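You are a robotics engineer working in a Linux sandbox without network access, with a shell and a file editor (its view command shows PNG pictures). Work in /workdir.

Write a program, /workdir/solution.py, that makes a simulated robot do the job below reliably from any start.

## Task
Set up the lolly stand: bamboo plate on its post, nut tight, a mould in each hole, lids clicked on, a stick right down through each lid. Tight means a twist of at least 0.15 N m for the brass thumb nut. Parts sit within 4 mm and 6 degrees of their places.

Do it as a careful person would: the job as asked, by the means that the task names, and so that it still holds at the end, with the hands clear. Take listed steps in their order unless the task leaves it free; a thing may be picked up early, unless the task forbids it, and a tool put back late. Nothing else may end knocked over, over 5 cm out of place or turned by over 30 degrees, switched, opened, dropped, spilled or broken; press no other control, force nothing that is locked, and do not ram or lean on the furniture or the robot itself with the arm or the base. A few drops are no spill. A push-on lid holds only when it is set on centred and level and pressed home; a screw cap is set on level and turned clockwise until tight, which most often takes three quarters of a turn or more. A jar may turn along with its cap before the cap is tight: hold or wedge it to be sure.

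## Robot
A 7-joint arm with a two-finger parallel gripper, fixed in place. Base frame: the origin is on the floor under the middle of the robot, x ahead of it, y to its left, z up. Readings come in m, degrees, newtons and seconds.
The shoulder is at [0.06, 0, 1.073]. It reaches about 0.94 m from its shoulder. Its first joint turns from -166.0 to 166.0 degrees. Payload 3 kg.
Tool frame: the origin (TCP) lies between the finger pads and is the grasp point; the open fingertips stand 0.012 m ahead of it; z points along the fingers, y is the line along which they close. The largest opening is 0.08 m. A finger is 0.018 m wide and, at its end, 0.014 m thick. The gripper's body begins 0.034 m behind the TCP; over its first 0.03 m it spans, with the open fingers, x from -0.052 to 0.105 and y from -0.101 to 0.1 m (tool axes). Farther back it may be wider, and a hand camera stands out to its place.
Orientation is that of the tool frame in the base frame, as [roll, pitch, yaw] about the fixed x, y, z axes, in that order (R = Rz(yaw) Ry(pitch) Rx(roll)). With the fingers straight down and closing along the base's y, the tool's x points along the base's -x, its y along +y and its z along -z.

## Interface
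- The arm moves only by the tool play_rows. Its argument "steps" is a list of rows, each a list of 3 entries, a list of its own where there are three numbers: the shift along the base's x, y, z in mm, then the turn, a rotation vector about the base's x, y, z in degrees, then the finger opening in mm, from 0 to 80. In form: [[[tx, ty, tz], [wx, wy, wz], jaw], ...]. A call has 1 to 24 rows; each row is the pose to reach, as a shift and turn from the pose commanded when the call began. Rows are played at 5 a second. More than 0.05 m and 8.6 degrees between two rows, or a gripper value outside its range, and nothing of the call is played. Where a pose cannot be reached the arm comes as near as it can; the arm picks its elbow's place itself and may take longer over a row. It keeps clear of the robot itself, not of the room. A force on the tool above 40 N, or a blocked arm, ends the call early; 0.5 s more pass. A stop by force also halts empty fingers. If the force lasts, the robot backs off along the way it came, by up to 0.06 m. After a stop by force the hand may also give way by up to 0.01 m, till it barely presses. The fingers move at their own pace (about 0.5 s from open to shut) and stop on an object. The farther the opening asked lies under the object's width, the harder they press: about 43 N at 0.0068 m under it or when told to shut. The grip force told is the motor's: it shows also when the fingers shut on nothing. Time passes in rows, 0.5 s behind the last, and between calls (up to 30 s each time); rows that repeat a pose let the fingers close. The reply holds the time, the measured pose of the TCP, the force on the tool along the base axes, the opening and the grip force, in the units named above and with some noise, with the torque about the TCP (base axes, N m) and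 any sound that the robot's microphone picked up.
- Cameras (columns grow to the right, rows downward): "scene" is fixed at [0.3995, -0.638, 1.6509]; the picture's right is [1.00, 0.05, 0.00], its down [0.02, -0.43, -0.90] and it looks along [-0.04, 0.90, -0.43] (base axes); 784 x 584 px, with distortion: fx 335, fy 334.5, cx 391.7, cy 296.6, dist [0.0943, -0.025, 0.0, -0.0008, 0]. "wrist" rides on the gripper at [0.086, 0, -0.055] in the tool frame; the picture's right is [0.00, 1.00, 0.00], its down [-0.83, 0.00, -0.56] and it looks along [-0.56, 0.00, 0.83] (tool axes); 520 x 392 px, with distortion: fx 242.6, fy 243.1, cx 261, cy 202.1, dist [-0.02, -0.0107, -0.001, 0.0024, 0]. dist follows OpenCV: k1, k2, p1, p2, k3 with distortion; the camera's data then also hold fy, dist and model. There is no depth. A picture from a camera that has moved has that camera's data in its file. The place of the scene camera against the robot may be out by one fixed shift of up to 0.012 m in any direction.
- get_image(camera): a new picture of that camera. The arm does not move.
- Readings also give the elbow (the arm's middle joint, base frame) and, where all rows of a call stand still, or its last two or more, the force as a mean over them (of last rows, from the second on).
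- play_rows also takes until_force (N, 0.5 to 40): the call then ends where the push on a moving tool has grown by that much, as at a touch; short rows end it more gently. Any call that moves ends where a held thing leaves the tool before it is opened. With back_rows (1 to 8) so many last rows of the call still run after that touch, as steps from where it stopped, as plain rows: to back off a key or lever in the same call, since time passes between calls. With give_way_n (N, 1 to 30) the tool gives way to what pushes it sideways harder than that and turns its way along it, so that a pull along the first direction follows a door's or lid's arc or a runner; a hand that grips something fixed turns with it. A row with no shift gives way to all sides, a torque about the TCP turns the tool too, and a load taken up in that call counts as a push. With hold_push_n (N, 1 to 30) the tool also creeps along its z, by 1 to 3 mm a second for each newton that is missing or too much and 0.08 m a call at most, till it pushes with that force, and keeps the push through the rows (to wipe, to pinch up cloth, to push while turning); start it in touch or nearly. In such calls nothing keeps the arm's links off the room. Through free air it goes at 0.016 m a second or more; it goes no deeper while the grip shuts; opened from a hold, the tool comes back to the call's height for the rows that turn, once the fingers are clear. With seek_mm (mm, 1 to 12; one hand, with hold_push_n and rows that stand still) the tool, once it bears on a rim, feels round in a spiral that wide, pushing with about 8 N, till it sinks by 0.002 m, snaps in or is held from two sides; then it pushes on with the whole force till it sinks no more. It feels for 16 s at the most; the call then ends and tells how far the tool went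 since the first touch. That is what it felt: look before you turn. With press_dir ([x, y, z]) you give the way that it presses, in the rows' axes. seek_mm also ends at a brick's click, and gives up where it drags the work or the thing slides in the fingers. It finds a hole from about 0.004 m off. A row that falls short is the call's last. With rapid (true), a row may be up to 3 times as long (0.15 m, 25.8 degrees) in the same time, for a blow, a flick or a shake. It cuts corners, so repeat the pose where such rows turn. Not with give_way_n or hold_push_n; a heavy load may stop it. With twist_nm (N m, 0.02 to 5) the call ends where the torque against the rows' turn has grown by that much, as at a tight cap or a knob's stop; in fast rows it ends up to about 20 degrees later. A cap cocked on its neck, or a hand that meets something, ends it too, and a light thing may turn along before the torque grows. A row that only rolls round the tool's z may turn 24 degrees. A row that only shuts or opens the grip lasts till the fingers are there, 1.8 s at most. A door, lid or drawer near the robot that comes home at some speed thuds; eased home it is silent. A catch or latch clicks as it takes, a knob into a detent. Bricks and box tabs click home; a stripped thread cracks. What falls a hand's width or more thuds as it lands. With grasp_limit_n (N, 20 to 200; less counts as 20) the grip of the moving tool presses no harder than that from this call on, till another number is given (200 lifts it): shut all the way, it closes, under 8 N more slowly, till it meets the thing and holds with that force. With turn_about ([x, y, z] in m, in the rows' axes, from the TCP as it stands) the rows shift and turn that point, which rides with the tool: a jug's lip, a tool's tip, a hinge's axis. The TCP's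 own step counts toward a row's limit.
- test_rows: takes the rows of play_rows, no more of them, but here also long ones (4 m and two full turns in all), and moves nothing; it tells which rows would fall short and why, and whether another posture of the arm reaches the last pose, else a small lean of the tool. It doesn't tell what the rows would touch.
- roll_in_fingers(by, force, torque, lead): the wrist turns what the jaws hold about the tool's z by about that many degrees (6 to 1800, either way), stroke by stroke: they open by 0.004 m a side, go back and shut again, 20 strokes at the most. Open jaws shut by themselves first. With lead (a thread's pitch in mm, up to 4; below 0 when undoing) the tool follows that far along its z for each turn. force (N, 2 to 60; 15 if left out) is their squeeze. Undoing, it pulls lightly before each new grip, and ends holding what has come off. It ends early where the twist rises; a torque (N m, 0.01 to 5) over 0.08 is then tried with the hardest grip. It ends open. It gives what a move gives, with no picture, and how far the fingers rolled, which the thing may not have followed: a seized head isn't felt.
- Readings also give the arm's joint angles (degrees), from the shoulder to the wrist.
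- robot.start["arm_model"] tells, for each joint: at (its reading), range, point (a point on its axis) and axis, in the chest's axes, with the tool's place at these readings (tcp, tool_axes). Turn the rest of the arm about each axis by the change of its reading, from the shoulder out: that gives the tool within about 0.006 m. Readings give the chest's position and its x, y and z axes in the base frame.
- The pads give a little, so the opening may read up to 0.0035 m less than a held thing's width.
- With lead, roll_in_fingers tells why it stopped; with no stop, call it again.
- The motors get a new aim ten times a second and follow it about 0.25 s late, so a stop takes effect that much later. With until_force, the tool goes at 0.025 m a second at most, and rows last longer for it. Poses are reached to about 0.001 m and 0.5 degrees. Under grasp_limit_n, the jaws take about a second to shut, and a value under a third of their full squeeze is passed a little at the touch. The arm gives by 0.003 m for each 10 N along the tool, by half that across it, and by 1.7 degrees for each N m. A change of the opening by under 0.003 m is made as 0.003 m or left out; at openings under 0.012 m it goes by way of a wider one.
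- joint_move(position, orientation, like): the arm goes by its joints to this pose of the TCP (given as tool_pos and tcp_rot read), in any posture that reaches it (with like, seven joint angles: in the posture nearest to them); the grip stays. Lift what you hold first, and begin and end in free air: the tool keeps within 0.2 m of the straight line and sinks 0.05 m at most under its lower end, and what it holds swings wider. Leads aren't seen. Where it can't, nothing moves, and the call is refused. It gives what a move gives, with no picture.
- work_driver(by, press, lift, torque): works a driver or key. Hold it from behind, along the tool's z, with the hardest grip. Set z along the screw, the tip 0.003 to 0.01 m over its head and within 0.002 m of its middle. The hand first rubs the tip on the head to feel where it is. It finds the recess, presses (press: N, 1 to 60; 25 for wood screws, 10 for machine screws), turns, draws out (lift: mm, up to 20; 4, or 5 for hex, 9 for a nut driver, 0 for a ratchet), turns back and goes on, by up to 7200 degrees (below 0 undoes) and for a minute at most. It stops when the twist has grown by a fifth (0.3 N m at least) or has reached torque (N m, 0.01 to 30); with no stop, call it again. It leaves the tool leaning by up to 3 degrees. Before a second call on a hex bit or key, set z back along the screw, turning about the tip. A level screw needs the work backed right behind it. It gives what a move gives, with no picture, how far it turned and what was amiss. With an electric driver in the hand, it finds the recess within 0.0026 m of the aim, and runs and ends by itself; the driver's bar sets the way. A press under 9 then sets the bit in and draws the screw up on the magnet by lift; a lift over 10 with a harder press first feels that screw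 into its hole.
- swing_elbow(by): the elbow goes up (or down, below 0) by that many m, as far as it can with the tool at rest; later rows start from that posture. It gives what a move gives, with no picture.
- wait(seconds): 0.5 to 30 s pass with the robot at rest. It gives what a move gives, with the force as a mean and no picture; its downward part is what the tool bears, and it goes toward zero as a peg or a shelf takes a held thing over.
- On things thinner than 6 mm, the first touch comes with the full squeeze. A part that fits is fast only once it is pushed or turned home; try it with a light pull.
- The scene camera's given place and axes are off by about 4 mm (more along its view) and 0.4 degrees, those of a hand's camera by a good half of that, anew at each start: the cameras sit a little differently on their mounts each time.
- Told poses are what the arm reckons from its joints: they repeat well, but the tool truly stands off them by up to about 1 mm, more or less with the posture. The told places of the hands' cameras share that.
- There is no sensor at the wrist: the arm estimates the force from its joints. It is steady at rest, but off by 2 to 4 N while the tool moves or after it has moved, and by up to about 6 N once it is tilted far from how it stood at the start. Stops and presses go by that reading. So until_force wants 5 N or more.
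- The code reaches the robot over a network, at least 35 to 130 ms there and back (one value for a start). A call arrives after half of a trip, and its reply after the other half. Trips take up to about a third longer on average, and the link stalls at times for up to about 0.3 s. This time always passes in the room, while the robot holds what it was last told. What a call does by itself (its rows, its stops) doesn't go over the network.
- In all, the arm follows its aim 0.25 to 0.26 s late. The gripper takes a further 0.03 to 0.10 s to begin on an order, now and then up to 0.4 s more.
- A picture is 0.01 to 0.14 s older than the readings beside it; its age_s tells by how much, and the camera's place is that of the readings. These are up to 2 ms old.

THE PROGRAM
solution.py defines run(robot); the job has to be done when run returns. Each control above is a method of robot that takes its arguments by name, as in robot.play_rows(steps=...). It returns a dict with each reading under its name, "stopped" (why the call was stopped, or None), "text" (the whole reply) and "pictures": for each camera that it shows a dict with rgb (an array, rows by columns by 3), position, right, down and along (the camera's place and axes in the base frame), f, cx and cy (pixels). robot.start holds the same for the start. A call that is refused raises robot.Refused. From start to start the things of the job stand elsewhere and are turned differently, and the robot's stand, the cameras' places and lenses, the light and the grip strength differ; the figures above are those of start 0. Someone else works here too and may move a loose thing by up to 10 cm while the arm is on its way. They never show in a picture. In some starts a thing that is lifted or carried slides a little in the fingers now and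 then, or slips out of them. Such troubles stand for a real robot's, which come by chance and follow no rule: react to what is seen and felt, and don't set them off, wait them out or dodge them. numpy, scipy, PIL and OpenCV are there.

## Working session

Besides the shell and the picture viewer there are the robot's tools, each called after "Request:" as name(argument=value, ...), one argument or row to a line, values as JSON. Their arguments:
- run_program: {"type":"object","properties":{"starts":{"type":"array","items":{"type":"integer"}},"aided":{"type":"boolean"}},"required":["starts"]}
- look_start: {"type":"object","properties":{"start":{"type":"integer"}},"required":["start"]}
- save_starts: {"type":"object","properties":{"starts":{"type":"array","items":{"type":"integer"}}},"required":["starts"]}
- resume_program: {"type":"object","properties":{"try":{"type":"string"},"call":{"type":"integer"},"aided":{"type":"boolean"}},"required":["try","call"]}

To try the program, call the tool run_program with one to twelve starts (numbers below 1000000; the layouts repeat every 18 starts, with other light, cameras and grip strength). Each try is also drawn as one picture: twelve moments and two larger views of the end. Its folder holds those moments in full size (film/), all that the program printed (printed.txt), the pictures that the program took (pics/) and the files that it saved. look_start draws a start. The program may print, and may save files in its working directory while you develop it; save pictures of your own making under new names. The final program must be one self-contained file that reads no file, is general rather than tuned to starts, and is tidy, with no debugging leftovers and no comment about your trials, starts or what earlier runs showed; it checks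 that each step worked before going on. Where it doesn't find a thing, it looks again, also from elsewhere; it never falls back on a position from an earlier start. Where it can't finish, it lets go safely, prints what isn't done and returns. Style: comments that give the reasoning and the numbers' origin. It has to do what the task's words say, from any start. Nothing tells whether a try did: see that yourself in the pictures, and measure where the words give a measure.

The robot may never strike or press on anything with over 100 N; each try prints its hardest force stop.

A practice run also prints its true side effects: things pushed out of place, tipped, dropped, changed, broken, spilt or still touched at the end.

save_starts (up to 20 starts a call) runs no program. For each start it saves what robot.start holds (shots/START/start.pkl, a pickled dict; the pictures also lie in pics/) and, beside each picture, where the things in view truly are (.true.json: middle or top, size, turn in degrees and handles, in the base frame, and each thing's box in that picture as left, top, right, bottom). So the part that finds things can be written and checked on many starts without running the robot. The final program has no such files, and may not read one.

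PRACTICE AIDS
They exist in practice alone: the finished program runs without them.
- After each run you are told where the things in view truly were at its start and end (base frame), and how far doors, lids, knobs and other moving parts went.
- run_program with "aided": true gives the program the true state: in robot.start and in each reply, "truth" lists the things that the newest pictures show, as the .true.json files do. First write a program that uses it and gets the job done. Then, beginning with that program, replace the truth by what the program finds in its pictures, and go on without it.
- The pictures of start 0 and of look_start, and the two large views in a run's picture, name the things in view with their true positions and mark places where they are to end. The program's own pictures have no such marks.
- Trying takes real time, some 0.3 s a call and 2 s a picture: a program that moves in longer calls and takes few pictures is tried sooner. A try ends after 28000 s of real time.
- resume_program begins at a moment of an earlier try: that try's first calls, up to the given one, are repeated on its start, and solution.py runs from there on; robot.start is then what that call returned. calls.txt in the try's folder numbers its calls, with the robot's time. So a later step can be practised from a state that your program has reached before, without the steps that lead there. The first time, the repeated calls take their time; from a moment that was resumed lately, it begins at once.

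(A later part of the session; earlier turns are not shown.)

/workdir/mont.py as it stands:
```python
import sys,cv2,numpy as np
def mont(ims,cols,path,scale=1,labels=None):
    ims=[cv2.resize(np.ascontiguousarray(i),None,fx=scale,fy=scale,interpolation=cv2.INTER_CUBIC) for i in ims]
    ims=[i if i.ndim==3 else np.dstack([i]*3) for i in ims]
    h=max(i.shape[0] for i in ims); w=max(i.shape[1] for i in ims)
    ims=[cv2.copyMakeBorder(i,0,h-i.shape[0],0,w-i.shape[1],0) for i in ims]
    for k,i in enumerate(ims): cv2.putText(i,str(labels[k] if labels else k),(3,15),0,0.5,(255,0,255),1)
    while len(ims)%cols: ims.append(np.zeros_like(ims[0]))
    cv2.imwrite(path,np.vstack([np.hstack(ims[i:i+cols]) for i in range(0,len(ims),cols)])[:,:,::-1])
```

View /workdir/v/a.png

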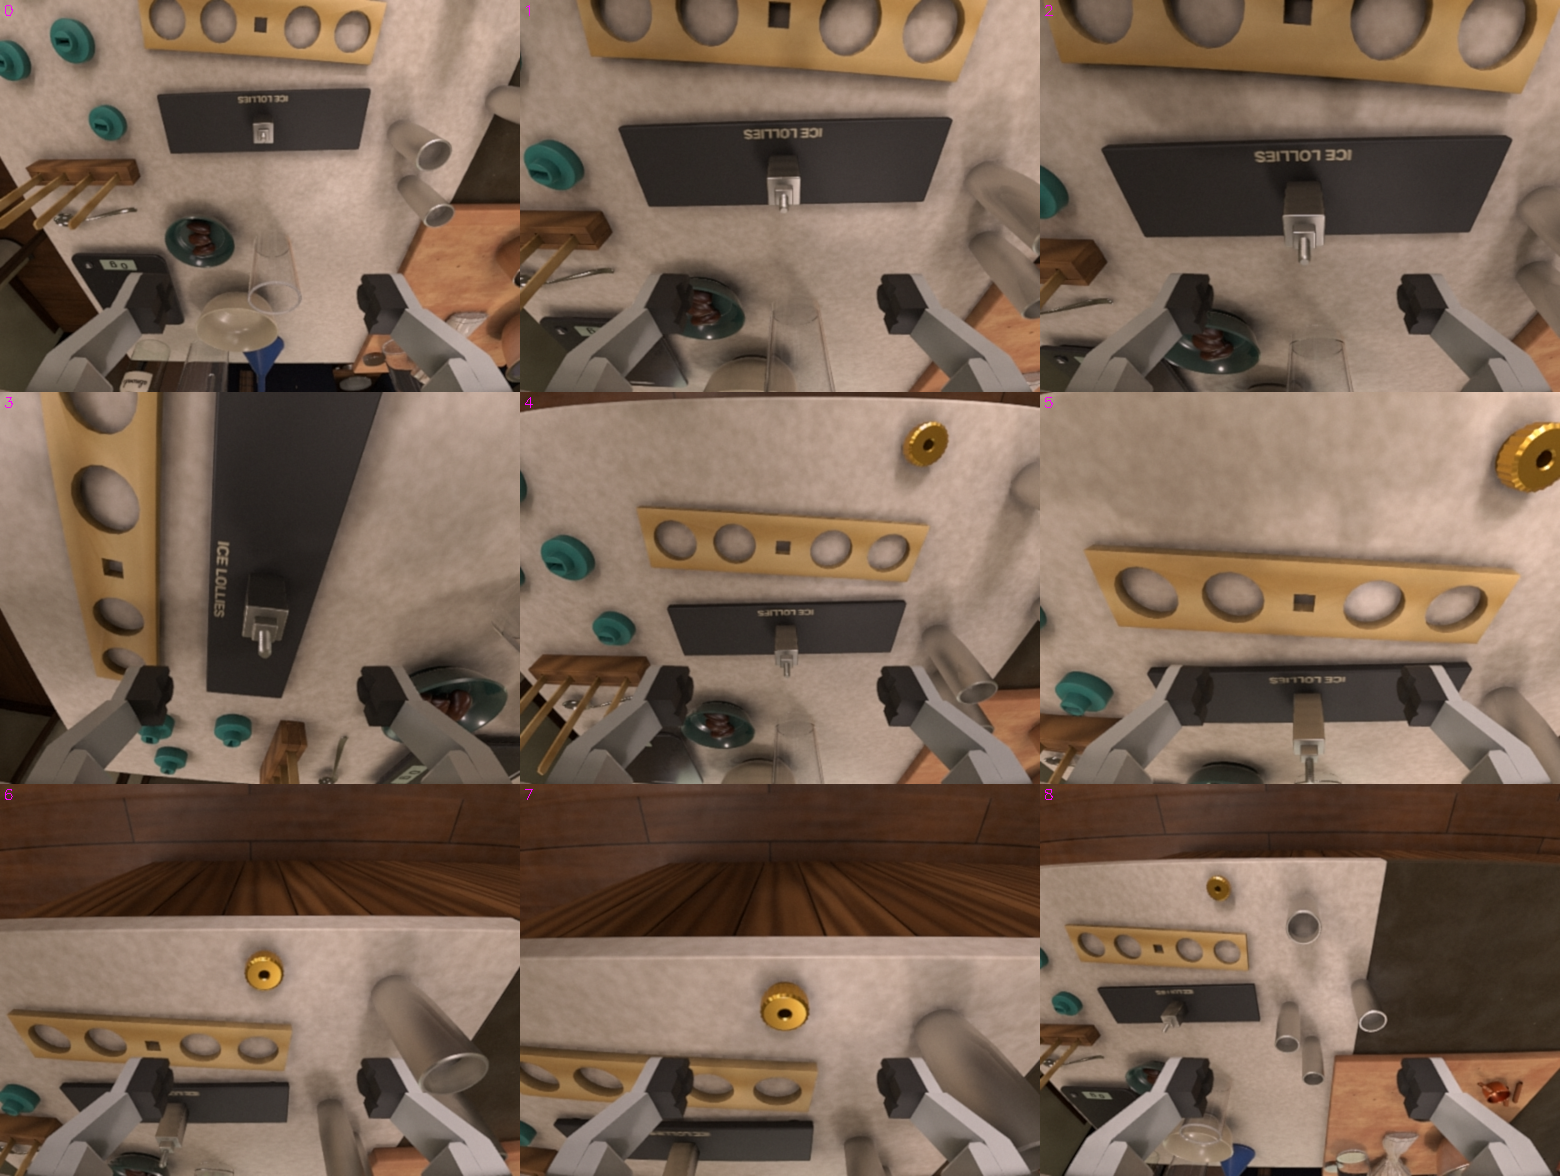

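View /workdir/v/b.png

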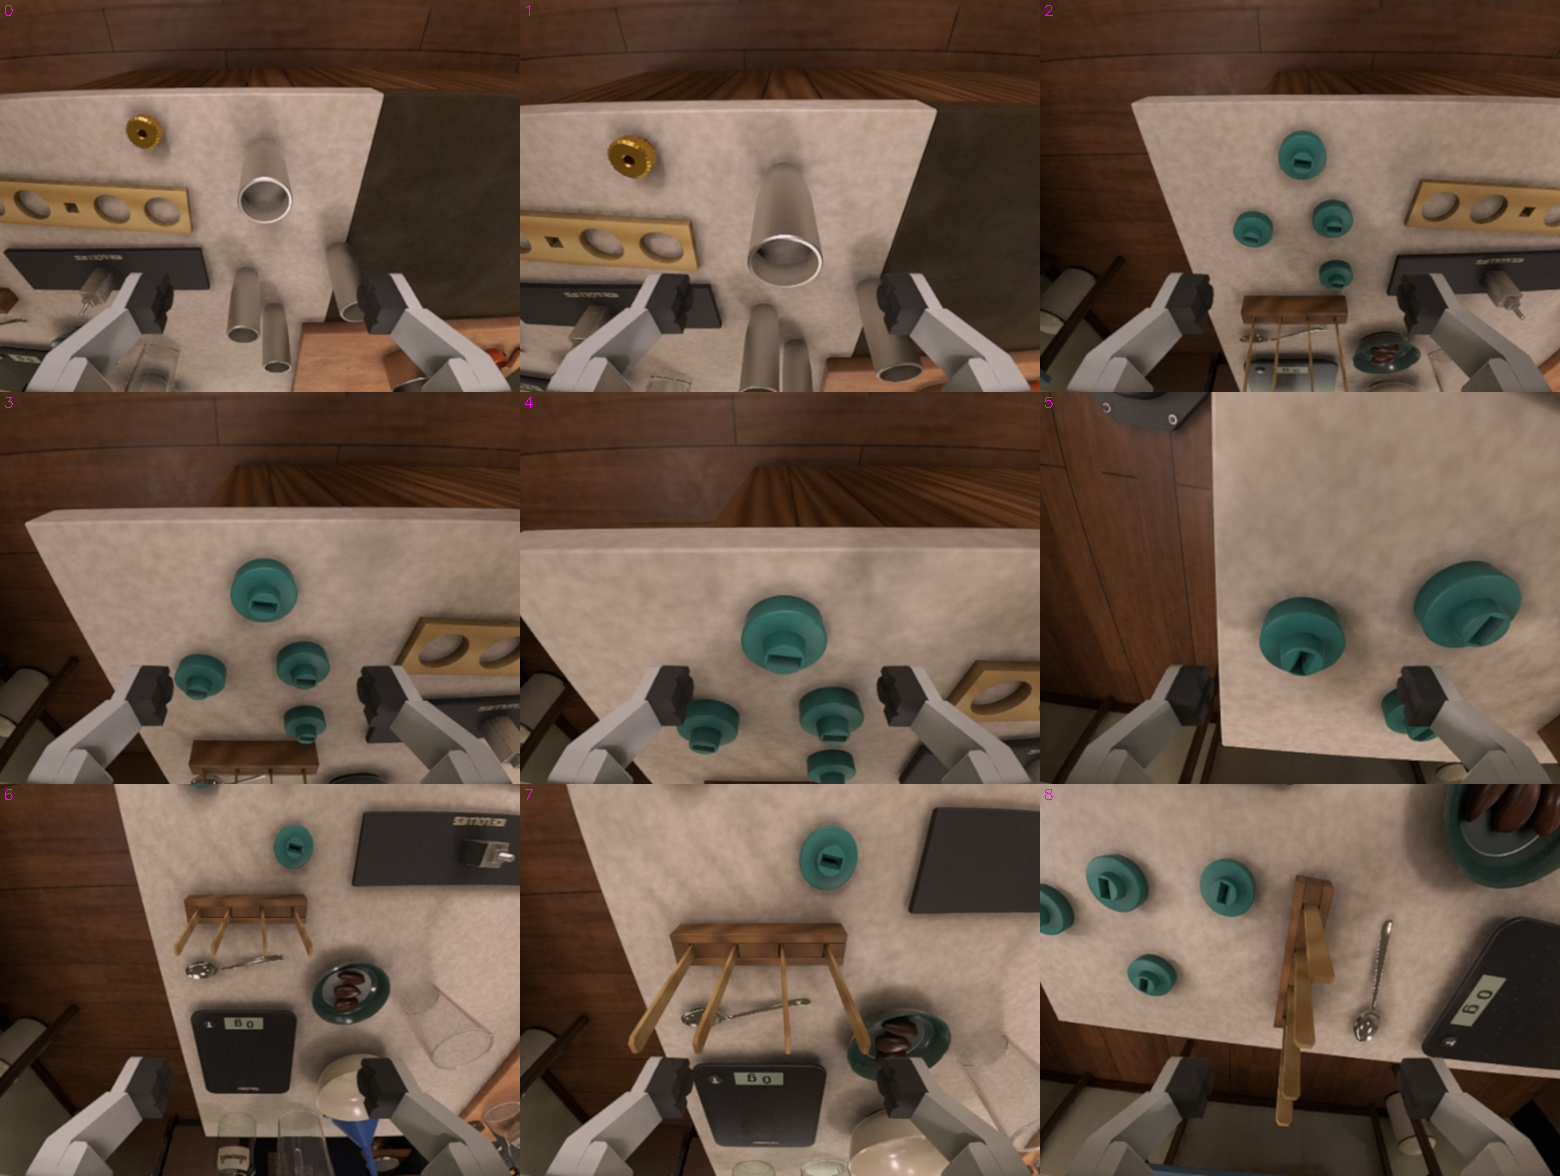

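```bash
cd /workdir; python3 -c "
import pickle
from mont import *
o=pickle.load(open('runs/002_start0/ex.pkl','rb'))
ims=[r['pictures']['wrist']['rgb'] for n,r in o]
def c(i,x,y,h=55): return ims[i][max(0,y-h):y+h,x-h:x+h]
mont([c(2,263,222),c(3,263,222),c(1,263,185),c(5,263,210),c(7,265,222),c(10,265,240),c(13,265,242),c(14,262,242),c(16,310,75),c(16,290,215),c(17,270,150),c(9,265,180)],4,'v/a.png',4)
for n,r in o[:1]: print(r['truth'])
"; sed -n 8,20p runs/002_start0/printed.txt
```

```text
[{'name': 'lolly stand', 'centre': [0.493, 0.485, 0.933], 'size': [0.244, 0.072, 0.067], 'yaw': -44.0, 'tilt': 0, 'foot_top_z': [0.9, 0.967]}, {'name': 'bamboo plate', 'centre': [0.427, 0.414, 0.904], 'size': [0.24, 0.054, 0.008], 'yaw': -49.0, 'tilt': 0, 'foot_top_z': [0.9, 0.908]}, {'name': 'lolly mould', 'centre': [0.25, 0.513, 0.939], 'size': [0.035, 0.035, 0.078], 'yaw': -85.0, 'tilt': 0, 'foot_top_z': [0.9, 0.978]}, {'name': 'lolly stick', 'centre': [0.748, 0.32, 0.967], 'size': [0.01, 0.003, 0.125], 'yaw': 45.0, 'tilt': 1, 'foot_top_z': [0.904, 1.029]}, {'name': 'lolly mould', 'centre': [0.274, 0.661, 0.939], 'size': [0.035, 0.035, 0.078], 'yaw': -71.0, 'tilt': 0, 'foot_top_z': [0.9, 0.978]}, {'name': 'lolly stick', 'centre': [0.724, 0.344, 0.967], 'size': [0.01, 0.003, 0.125], 'yaw': 45.0, 'tilt': 1, 'foot_top_z': [0.904, 1.029]}, {'name': 'lolly mould', 'centre': [0.38, 0.614, 0.939], 'size': [0.035, 0.035, 0.078], 'yaw': -54.0, 'tilt': 0, 'foot_top_z': [0.9, 0.978]}, {'name': 'lolly stick', 'centre': [0.697, 0.371, 0.967], 'size': [0.01, 0.003, 0.125], 'yaw': 45.0, 'tilt': 1, 'foot_top_z': [0.904, 1.029]}, {'name': 'lolly mould', 'centre': [0.408, 0.694, 0.939], 'size': [0.035, 0.035, 0.078], 'yaw': -12.0, 'tilt': 0, 'foot_top_z': [0.9, 0.978]}, {'name': 'lolly stick', 'centre':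 [0.671, 0.397, 0.967], 'size': [0.01, 0.003, 0.125], 'yaw': 45.0, 'tilt': 1, 'foot_top_z': [0.904, 1.029]}, {'name': 'brass thumb nut', 'centre': [0.303, 0.428, 0.907], 'size': [0.027, 0.027, 0.015], 'yaw': -86.0, 'tilt': 0, 'foot_top_z': [0.9, 0.915]}, {'name': 'slotted lid', 'centre': [0.575, 0.28, 0.911], 'size': [0.042, 0.042, 0.022], 'yaw': -50.0, 'tilt': 0, 'foot_top_z': [0.9, 0.922]}, {'name': 'slotted lid', 'centre': [0.547, 0.209, 0.911], 'size': [0.042, 0.042, 0.022], 'yaw': -54.0, 'tilt': 0, 'foot_top_z': [0.9, 0.922]}, {'name': 'slotted lid', 'centre': [0.629, 0.349, 0.911], 'size': [0.042, 0.042, 0.022], 'yaw': -57.0, 'tilt': 0, 'foot_top_z': [0.9, 0.922]}, {'name': 'slotted lid', 'centre': [0.643, 0.231, 0.911], 'size': [0.042, 0.042, 0.022], 'yaw': -60.0, 'tilt': 0, 'foot_top_z': [0.9, 0.922]}, {'name': 'drinking glass', 'centre': [0.626, 0.64, 0.955], 'size': [0.072, 0.07, 0.109], 'yaw': -45.0, 'tilt': 0, 'foot_top_z': [0.9, 1.009]}]
ft_force: [1.9, 0.5, -1.6]
mean force: [1.82, 0.57, -1.68]
moment: [0.02, 0.16, 0.09]
opening: 0.0799
grasp_force: 0.0
joint angles: [52.8, 16.7, -5.3, 84.7, 1.4, 78.6, 2.3]
elbow: [0.169, 0.13, 1.3518]
joints allow a turn about the tool's z of: [120.0, -210.0]
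chest position: [0.0, 0.0001, 1.0731]
chest axes: [[1.0, 0.0, 0.0], [0.0, 1.0, 0.0], [0.0, 0.0, 1.0]]
go [0.493 0.485 1.03 ] -> [0.493, 0.4853, 1.0308] [-179.8, 0.0, -134.9] [1.2, -1.2, 0.4] [] 1.02 5.2
go [0.493 0.485 0.99 ] -> [0.4932, 0.4855, 0.9899] [-179.8, 0.0, -134.9] [1.8, -0.1, 0.3] [] 0.87 6.3
go [0.493 0.485 0.99 ] -> [0.493, 0.4848, 0.9898] [-179.9, 0.2, 144.8] [1.1, -0.1, -0.9] [] 2.09 9.0
```

View /workdir/v/a.png

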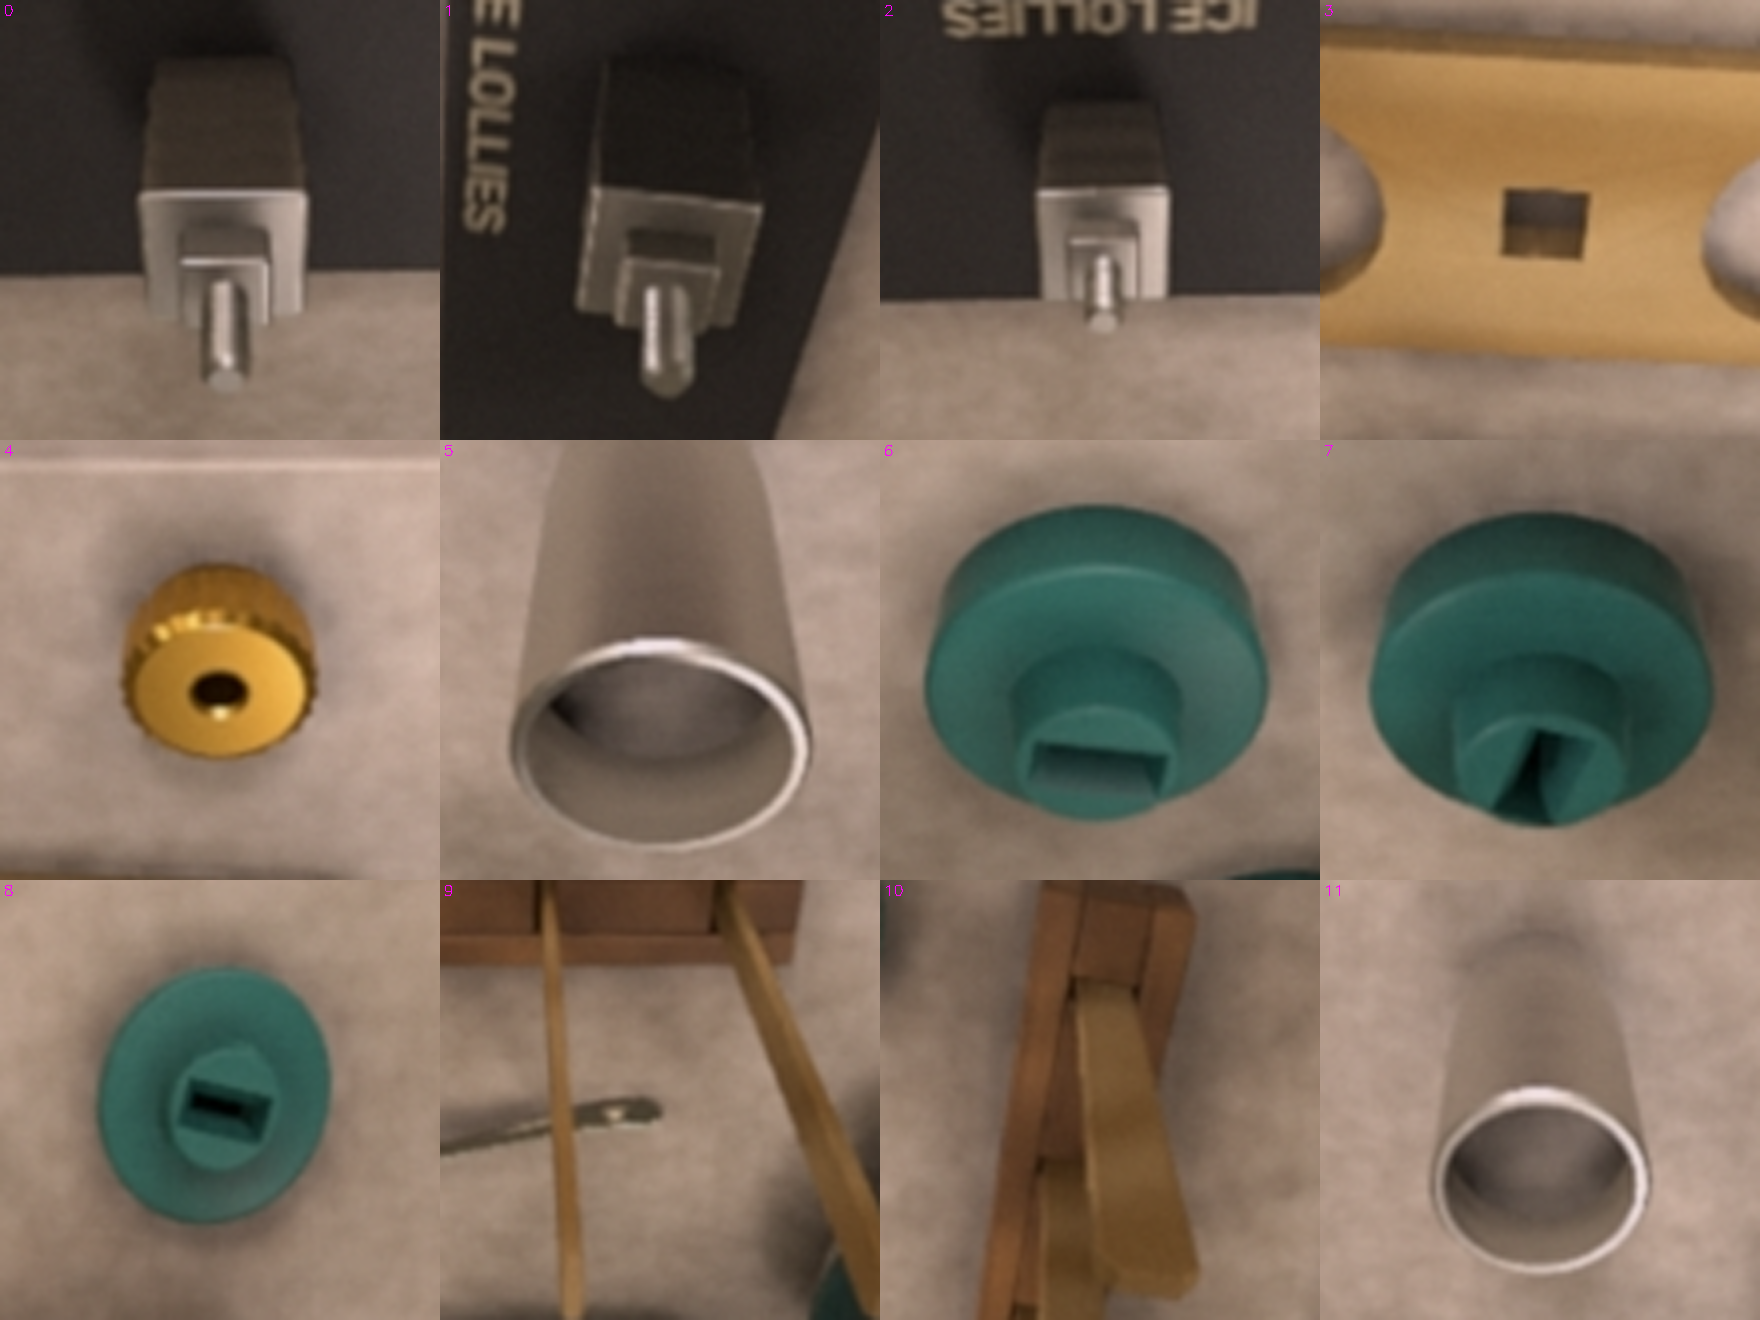

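```bash
cd /workdir; cat > meas.py <<'E'
import pickle,numpy as np,cv2
from scipy.spatial.transform import Rotation as Rot
from scipy.optimize import least_squares
from scipy.ndimage import map_coordinates
from mont import mont
o=pickle.load(open('runs/002_start0/ex.pkl','rb'))
P=[r['pictures']['wrist'] for n,r in o]
def cam(p,c):
    R=np.array([p['right'],p['down'],p['along']]).T
    return p['position']+R@c[:3],R@Rot.from_rotvec(c[3:6]).as_matrix()
def proj(p,X,c):
    C,R=cam(p,c); q=(X-C)@R
    x,y=q[...,0]/q[...,2],q[...,1]/q[...,2]; k1,k2,p1,p2,k3=p['dist']; r=x*x+y*y
    g=1+k1*r+k2*r*r
    s=1+(c[6] if len(c)>6 else 0)
    return np.stack([s*p['f']*(x*g+2*p1*x*y+p2*(r+2*x*x))+p['cx'],s*p['fy']*(y*g+p1*(r+2*y*y)+2*p2*x*y)+p['cy']],-1)
def plate(d):
    L,W,a,b,r,s=d
    pts=[];nr=[];kind=[]
    for t in np.linspace(-.95,.95,40):
        for sg in(-1,1): pts.append([t*L/2,sg*W/2]);nr.append([0,sg]);kind.append(0)
    for t in np.linspace(-.85,.85,12):
        for sg in(-1,1): pts.append([sg*L/2,t*W/2]);nr.append([sg,0]);kind.append(0)
    for x in(-b,-a,a,b):
        for t in np.arange(32)*np.pi/16: pts.append([x+r*np.cos(t),r*np.sin(t)]);nr.append([-np.cos(t),-np.sin(t)]);kind.append(1)
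    for t in np.linspace(-.6,.6,4):
        for sg in(-1,1):
            pts.append([sg*s/2,t*s/2]);nr.append([-sg,0]);pts.append([t*s/2,sg*s/2]);nr.append([0,-sg]);kind+=[2,2]
    return np.array(pts),np.array(nr),np.array(kind)
def world(x,p,vis=None):
    pts,nr,kind=plate([.24,*x[10:15]]); a=x[9]; R=np.array([[np.cos(a),-np.sin(a)],[np.sin(a),np.cos(a)]])
    w=pts@R.T+x[7:9]; n=nr@R.T
    if vis is None: vis=((p['position'][:2]-w)*n).sum(1)>0
    return np.c_[w,np.where(vis,.9,.908)],np.c_[n,0*n[:,0]],vis,kind
if __name__=='__main__':
  x=np.r_[np.zeros(7),.427,.414,np.radians(-49),.054,.042,.09,.0185,.013]
  use=[0,1,2,3,4,5,6,8,9,10]
  for it,rng in enumerate([8,5,3,2,2]):
    obs=[]
    for i in use:
        p=P[i]; X,N,vis,kind=world(x,p); u=proj(p,X,x[:7]); T=np.cross(N,[0,0,1]); t=proj(p,X+1e-4*T,x[:7])-u; t/=np.linalg.norm(t,axis=1)[:,None]
        n=np.c_[t[:,1],-t[:,0]]; n*=np.sign(((proj(p,X+1e-4*N,x[:7])-u)*n).sum(1))[:,None]
        im=p['rgb'].astype(float); f=(im[...,0]+im[...,1])/2-1.15*im[...,2]
        s=np.arange(-rng,rng+.01,.25); q=u[:,None]+s[None,:,None]*n[:,None]
        S=lambda q:map_coordinates(f,[q[...,1],q[...,0]],order=3)
        g=S(q-n[:,None])-S(q+n[:,None]); k=g.argmax(1)
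        ok=(g.max(1)>18)&(k>0)&(k<len(s)-1)&(u[:,0]>5)&(u[:,0]<515)&(u[:,1]>5)&(u[:,1]<268)&~(vis&(kind==2))
        obs.append((p,vis,ok,u+s[k][:,None]*n,n))
    def res(x): return np.concatenate([((proj(p,world(x,p,vis)[0],x[:7])-m)*n).sum(1)[ok] for p,vis,ok,m,n in obs]+[x[6:7]*1e5])
    r=least_squares(res,x,loss='soft_l1',f_scale=.4,x_scale=1e-3); x=r.x
    print(len(r.fun),np.std(r.fun),np.round(x*1000,2))
  for p,vis,ok,m,n in obs:
    rr=least_squares(lambda y:((proj(p,world(np.r_[x[:7],y[:3],x[10:]],p,vis)[0]+[0,0,y[3]],x[:7])-m)*n).sum(1)[ok],np.r_[x[7:10],0],x_scale=1e-3,loss='soft_l1',f_scale=.4)
    print(ok.sum(),np.round((rr.x-np.r_[x[7:10],0])*1000,2),rr.fun.std())
  np.save('cal0.npy',x)
E
python3 meas.py
```

```text
1275 0.5914674293308166 [-1.3300e+00 -5.6000e-01 -2.9000e-01  1.3900e+00  4.6000e-01 -0.0000e+00
  0.0000e+00  4.2595e+02  4.1341e+02 -8.5040e+02  5.3630e+01  4.2110e+01
  9.3100e+01  1.8200e+01  1.2470e+01]
1298 0.5024898843161866 [-1.3900e+00 -5.6000e-01 -3.1000e-01  1.5100e+00  4.5000e-01 -2.1000e-01
  0.0000e+00  4.2596e+02  4.1330e+02 -8.5022e+02  5.3700e+01  4.2150e+01
  9.3160e+01  1.8300e+01  1.2400e+01]
1296 0.4785082613493943 [-1.3900e+00 -5.5000e-01 -3.0000e-01  1.5400e+00  5.0000e-01 -2.4000e-01
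  0.0000e+00  4.2597e+02  4.1332e+02 -8.5013e+02  5.3700e+01  4.2150e+01
  9.3170e+01  1.8310e+01  1.2450e+01]
1287 0.44904725508512466 [-1.3900e+00 -5.6000e-01 -3.1000e-01  1.5200e+00  5.3000e-01 -2.3000e-01
  0.0000e+00  4.2595e+02  4.1333e+02 -8.5019e+02  5.3690e+01  4.2160e+01
  9.3160e+01  1.8310e+01  1.2440e+01]
1288 0.44754802717760844 [-1.3800e+00 -5.5000e-01 -3.0000e-01  1.5800e+00  4.8000e-01 -2.1000e-01
  0.0000e+00  4.2596e+02  4.1332e+02 -8.5019e+02  5.3690e+01  4.2160e+01
  9.3170e+01  1.8320e+01  1.2460e+01]
176 [-0.15 -0.03  0.59  0.57] 0.31845986124936015
116 [-0.    0.18  0.12  0.03] 0.3206491911128655
99 [0.02 0.01 0.42 0.17] 0.36683480314594336
79 [0.01 0.04 0.13 0.05] 0.36998916493736533
197 [ 0.07 -0.15 -0.01 -0.3 ] 0.34981816346523176
152 [-0.12  0.01 -0.69 -0.08] 0.43465387331596994
83 [ 0.12  0.01 -1.09 -0.2 ] 0.4055634185182004
215 [ 1.55 -0.01  0.02 -1.68] 0.35884860805958224
110 [ 1.55 -0.46 -1.27 -1.  ] 0.38444887794190774
60 [ 1.3  -0.25 -1.82 -0.67] 0.3303020699645809
```

```bash
cd /workdir; sed -i 's/x\[6:7\]\*1e5/x[6:7]*1/' meas.py; python3 meas.py | tail -14; cat runs/002_start0/pics/030_wrist.json; grep -n . runs/002_start0/calls.txt | head -30
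```

```text
  9.3190e+01  1.8310e+01  1.2410e+01]
1289 0.44231485322263336 [-1.2700e+00 -4.9000e-01 -5.8000e-01  1.8600e+00  6.0000e-02 -3.4000e-01
  1.7800e+00  4.2595e+02  4.1334e+02 -8.5018e+02  5.3700e+01  4.2160e+01
  9.3180e+01  1.8310e+01  1.2430e+01]
176 [-0.11 -0.02  0.39  0.5 ] 0.3158957792802744
116 [ 0.    0.17 -0.03  0.07] 0.32201455793747213
99 [-0.01  0.01  0.5   0.22] 0.3779277926640002
80 [0.03 0.07 0.55 0.09] 0.37390972289293467
197 [ 0.11 -0.15 -0.   -0.37] 0.33710347300113463
152 [-0.11  0.01 -0.53 -0.06] 0.43137336640486246
83 [ 0.14  0.02 -0.79 -0.24] 0.40126135753909437
215 [ 1.65  0.01 -0.07 -1.86] 0.35916339178518675
110 [ 1.51 -0.44 -1.61 -1.03] 0.3702974532287135
60 [ 1.33 -0.22 -1.91 -0.73] 0.31870671377979215
{"position": [0.1887, 0.4522, 1.2041], "right": [-0.7071, 0.7072, -0.0007], "down": [0.5833, 0.5837, 0.5649], "along": [0.3999, 0.399, -0.8252], "f": 242.6, "cx": 261.0, "cy": 202.1, "fy": 243.1, "dist": [-0.02, -0.0107, -0.001, 0.0024, 0], "model": "radial", "age_s": 0.031}1:1 3.1 s play_rows
2:2 3.9 s play_rows
3:3 4.0 s get_image
4:4 5.2 s play_rows
5:5 5.3 s get_image
6:6 6.3 s play_rows
7:7 6.4 s get_image
8:8 9.0 s play_rows
9:9 9.1 s get_image
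10:10 10.5 s play_rows
11:11 13.1 s play_rows
12:12 14.3 s play_rows
13:13 14.4 s get_image
14:14 15.6 s play_rows
15:15 15.6 s get_image
16:16 17.2 s play_rows
17:17 18.8 s play_rows
18:18 20.2 s play_rows
19:19 20.3 s get_image
20:20 21.3 s play_rows
21:21 21.4 s get_image
22:22 22.9 s play_rows
23:23 24.9 s play_rows
24:24 26.5 s play_rows
25:25 26.6 s get_image
26:26 27.8 s play_rows
27:27 27.8 s get_image
28:28 28.8 s play_rows
29:29 28.9 s get_image
30:30 30.3 s play_rows
```

```bash
cd /workdir; cat >> meas.py <<'E'
  def pp(p,y): 
    q=dict(p); q['cx']=p['cx']+y[0]*1000; q['cy']=p['cy']+y[1]*1000; q['dist']=p['dist']+np.r_[y[2:6],0]; q['fy']=p['fy']*(1+y[6]); return q
  def res2(z):
    x=z[:15]; return np.concatenate([((proj(pp(p,z[15:]),world(x,p,vis)[0],x[:7])-m)*n).sum(1)[ok]+np.where(vis,z[22],z[23])[ok]*1000 for p,vis,ok,m,n in obs]+[z[15:22]*W])
  for W in (1e5,0.01):
    r=least_squares(res2,np.r_[x,np.zeros(9)],loss='soft_l1',f_scale=.3,x_scale=1e-3); np.set_printoptions(suppress=True,linewidth=200); print(r.fun.std(),np.round(r.x*1000,2))
  ims=[]
  for p,vis,ok,m,n in [obs[i] for i in (5,6,7,8)]:
    im=cv2.resize(p['rgb'],None,fx=3,fy=3,interpolation=cv2.INTER_CUBIC); u=proj(p,world(x,p,vis)[0],x[:7]); d=((m-u)*n).sum(1)
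    for a,b in zip(u[ok],(u+n*d[:,None]*6)[ok]): cv2.line(im,tuple(np.round(a*3+1).astype(int)),tuple(np.round(b*3+1).astype(int)),(0,0,255),1); cv2.circle(im,tuple(np.round(a*3+1).astype(int)),1,(255,0,0))
    ims.append(im[400:850] if len(ims)!=1 else im[550:1000])
  mont(ims,1,'v/a.png')
E
python3 meas.py | tail -2
```

```text
0.3905899053530853 [  -1.32   -0.29   -0.6     2.02   -0.21   -0.3     2.45  426.06  413.34 -850.24   54.2    42.02   93.     18.06   12.18   -0.     -0.      0.      0.      0.      0.     -0.     -0.67   -0.14]
0.36701052834684433 [  -1.12   -0.26   -0.54    2.59    3.49    1.06    4.4   426.1   413.49 -851.79   54.28   42.02   92.96   17.98   11.91    0.97   -0.49   -1.66    1.88    0.65    1.82   -2.05   -0.76   -0.2 ]
```

View /workdir/v/a.png

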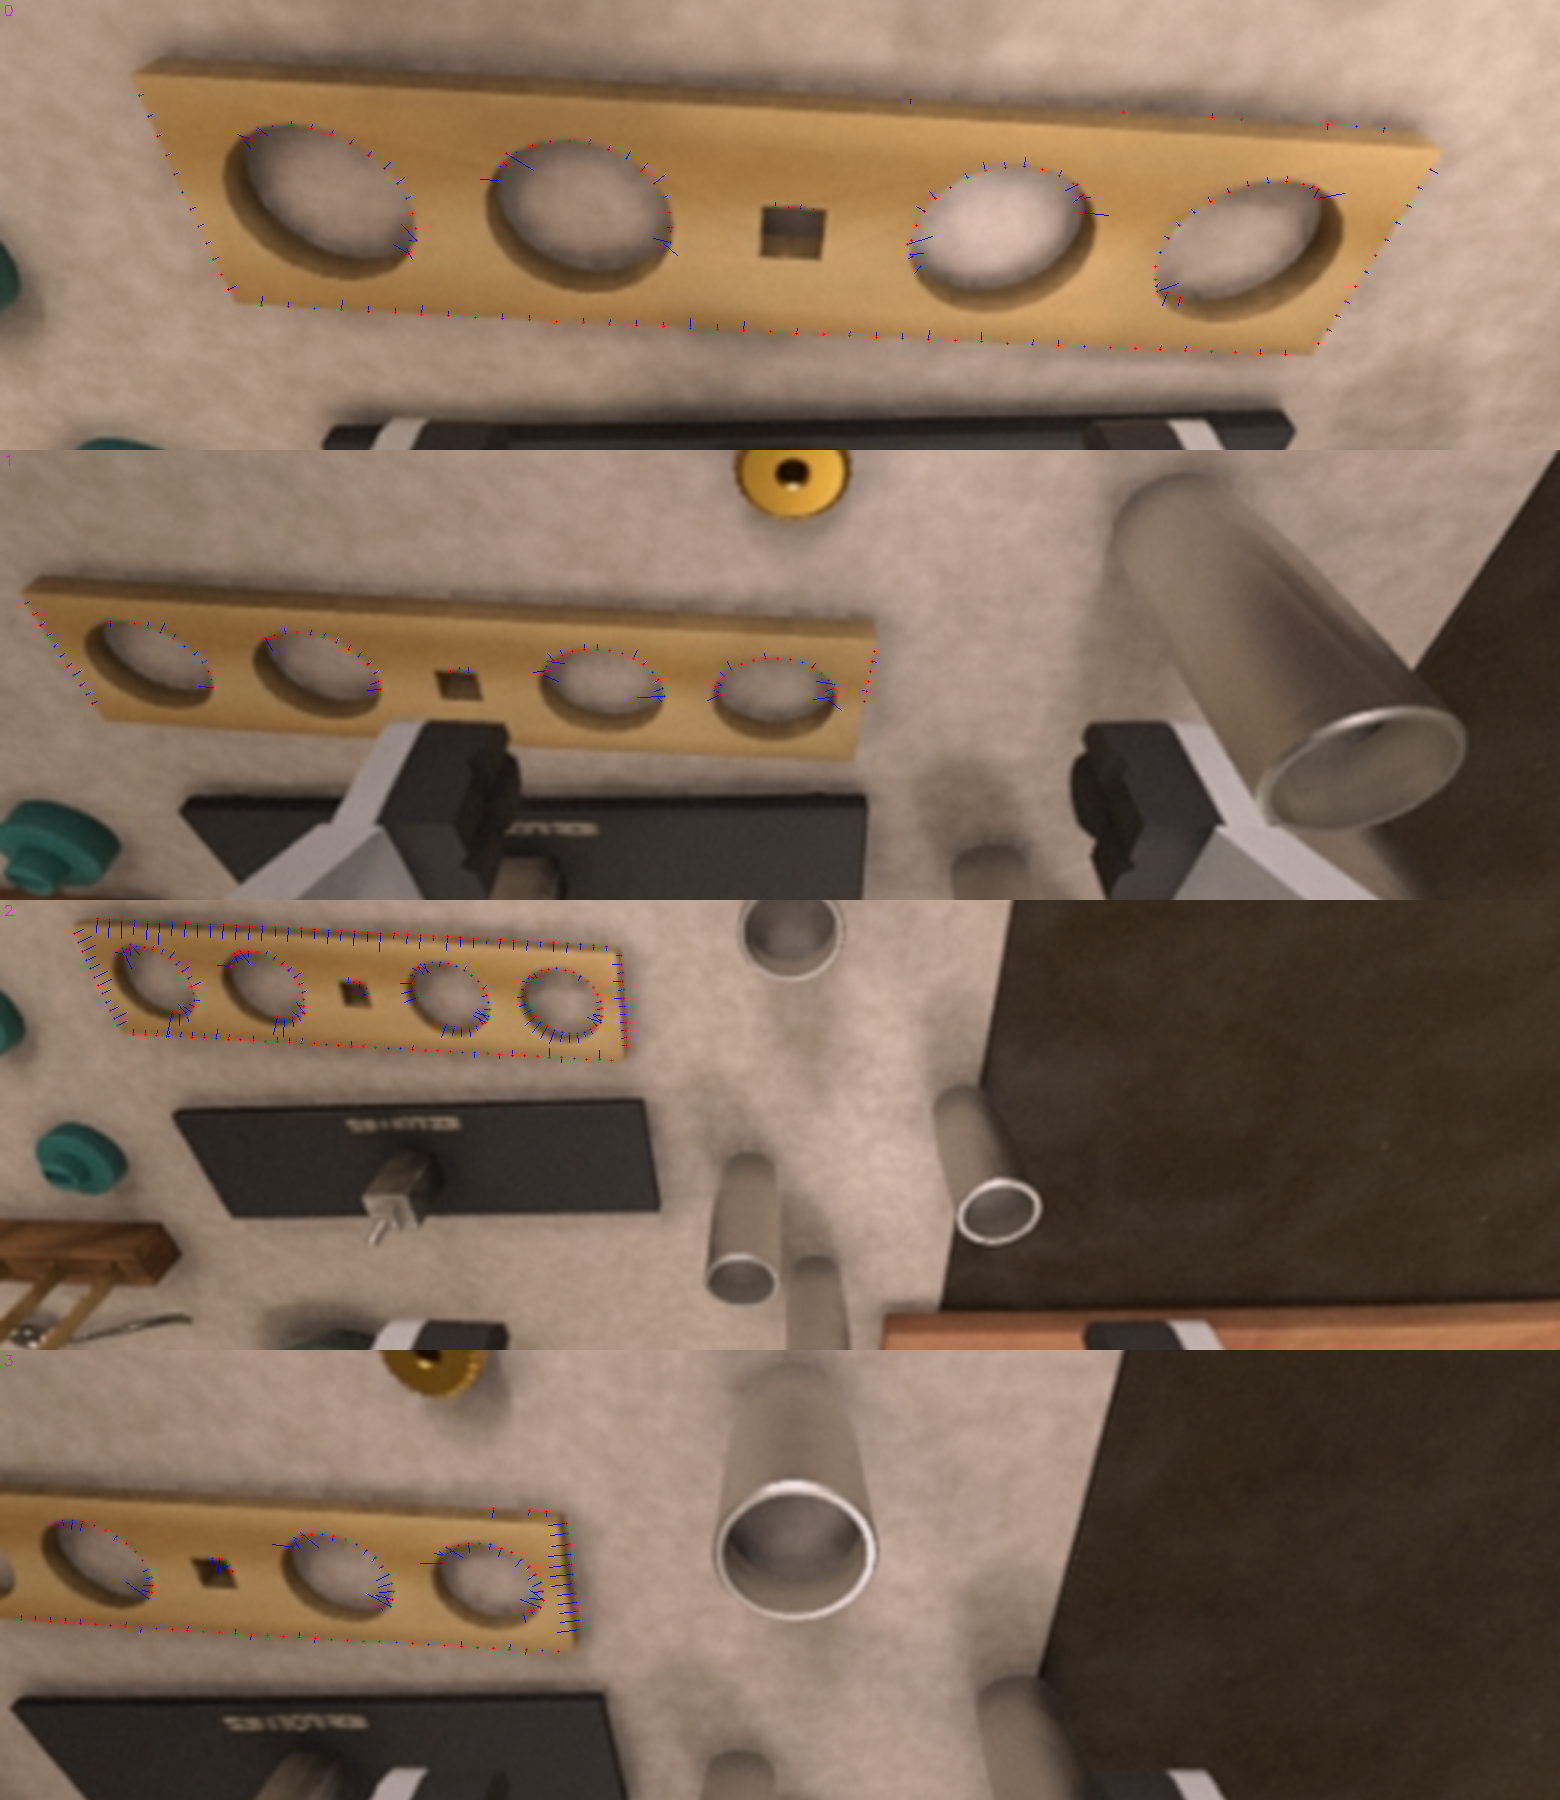

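```bash
cd /workdir; sed -i 's/np.where(vis,.9,.908)/np.where(vis,.908,.908)/; s/&~(vis&(kind==2))//; s/x\[6:7\]\*1\]/x[6:7]*1e5]/' meas.py; python3 meas.py | tail -15; cat > meas2.py <<'E'
from meas import *
x=np.load('cal0.npy'); c=x[:7]
def back(p,u,z):
    return least_squares(lambda y:proj(p,np.r_[y,z],c)-u,p['position'][:2]+.05).x
def tri(obs):
    r=least_squares(lambda X:np.concatenate([proj(P[i],X,c)-u for i,u in obs]),np.r_[P[obs[0][0]]['position'][:2]+.05,.92]); return np.round(r.x*1000,2),np.round(r.fun,2)
crops=[(2,263,222),(3,263,222),(1,263,185),(5,263,210),(7,265,222),(10,265,240),(13,265,242),(14,262,242),(16,310,75),(16,290,215),(17,270,150),(9,265,180)]
def U(X,Y):
    k=int(Y//440)*4+int(X//440); i,cx,cy=crops[k]; return i,np.array([cx-55+(X%440+.5)/4-.5,cy-55+(Y%440+.5)/4-.5])
print('stud top',tri([U(226,379),U(668,379),U(1102,321)]))
print('shoulder corner',tri([U(307,192),U(593,188),U(1169,188)]))
print('spigot corner',tri([U(268,260),U(624,260),U(1137,237)]))
print('lid boss',tri([U(1097,763),U(1540,771),U(223,1108)]))
print('lid top',tri([U(1097,688),U(1541,692),U(214,1095)]))
def dist(a,b,z): 
    i,u=U(*a); j,v=U(*b); return round(np.linalg.norm(back(P[i],u,z)-back(P[j],v,z))*1000,2)
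print('post',dist((141,193),(307,192),.946),'spigot',dist((181,261),(269,260),.953),'stud',dist((203,370),(249,370),.966))
print('boss',dist((1015,763),(1179,763),.922),'slot',dist((1033,742),(1168,753),.922),dist((1533,727),(1595,738),.922),dist((190,1078),(274,1101),.922),dist((190,1078),(179,1117),.922),'throat',dist((190,1098),(243,1113),.914),dist((216,1097),(212,1113),.914))
print('mould',dist((509,745),(812,745),.978),dist((525,745),(796,745),.978),dist((1430,1183),(1650,1183),.978),dist((1444,1183),(1636,1183),.978))
print('nut',dist((122,690),(318,690),.912),dist((133,690),(307,690),.915),dist((189,692),(249,692),.915))
print('sq',dist((1505,188),(1589,192),.908),dist((1505,188),(1502,256),.908))
E
python3 meas2.py
```

```text
1252 0.5554671096066641 [-1.7800e+00  7.0000e-02 -2.5000e-01  1.1400e+00  4.1000e-01 -1.3000e-01
  0.0000e+00  4.2629e+02  4.1319e+02 -8.5044e+02  5.5110e+01  4.1750e+01
  9.2670e+01  1.7780e+01  1.1810e+01]
186 [ 0.13  0.16 -0.35 -1.08] 0.3594695288112575
117 [ 0.1   0.19  0.7  -0.19] 0.4901611254673306
93 [0.04 0.08 0.75 0.07] 0.5555439142931204
74 [ 0.08  0.33 -0.48  0.44] 0.26517506650614164
193 [-0.19 -0.54  1.5   0.  ] 0.3284365290557024
139 [-0.2  -0.18 -0.64  0.27] 0.3434572101336338
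81 [-0.22 -0.1   1.28  0.34] 0.321680966943912
209 [-1.63  0.21  2.18  1.08] 0.37779314889883336
102 [-1.37  0.16 -0.5   1.34] 0.41282316652753415
57 [-0.76  0.09 -4.31  0.66] 0.2870952291676339
0.38011749786591686 [  -1.57   -0.28   -0.42    1.11    0.39   -0.4     0.22  426.11  413.18 -849.69   54.33   41.99   92.95   18.18   12.92   -0.     -0.     -0.     -0.      0.      0.     -0.      1.2     0.14]
0.3275713000363009 [  -1.36   -0.54   -0.16    3.98    4.51    1.19   -0.6   426.02  413.35 -851.29   54.12   41.98   93.     18.22   12.88    0.94   -1.58   -1.79    2.32    1.24    2.01    0.72    1.07    0.39]
stud top (array([492.89, 484.67, 967.31]), array([ 0.14, -0.53,  0.54,  0.76,  0.36, -0.41]))
shoulder corner (array([477.5 , 484.03, 946.75]), array([ 0.41, -0.26,  0.35,  0.41, -0.18, -0.25]))
spigot corner (array([484.63, 483.95, 953.81]), array([ 0.35, -0.53,  0.45,  0.62,  0.05, -0.17]))
lid boss (array([544.63, 211.22, 921.95]), array([  7.97,   1.13,   3.4 ,  -5.07, -47.06,   1.48]))
lid top (array([540.06, 209.63, 915.77]), array([ 12.27,   2.92,  -5.65,  -0.06, -43.64,   0.17]))
post 21.15 spigot 10.96 stud 5.37
boss 18.31 slot 14.99 6.96 14.9 6.05 throat 9.9 2.59
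mould 34.59 30.93 34.65 30.24
nut 27.09 23.34 8.06
sq 12.27 12.56
```

```bash
cd /workdir; python3 -c "
import pickle
from meas import *
ims=[]
for s in [2,4,8,13,14,15,16,17,10,5,11,3]:
    st=pickle.load(open(f'shots/{s}/start.pkl','rb')); p=st['pictures']['scene']
    u=proj(p,np.array(st['tool_pos'])+[0,0,.06],np.zeros(6)).astype(int)
    im=cv2.copyMakeBorder(p['rgb'],200,200,200,200,0)
    h=int(.15*p['f']/np.dot(np.array(st['tool_pos'])-p['position'],p['along'])); h=min(h,190)
    ims.append(cv2.resize(im[u[1]+200-h:u[1]+200+h,u[0]+200-h:u[0]+200+h],(360,360),interpolation=cv2.INTER_CUBIC))
mont(ims,4,'v/a.png')
"
```

```text
(no output)
```

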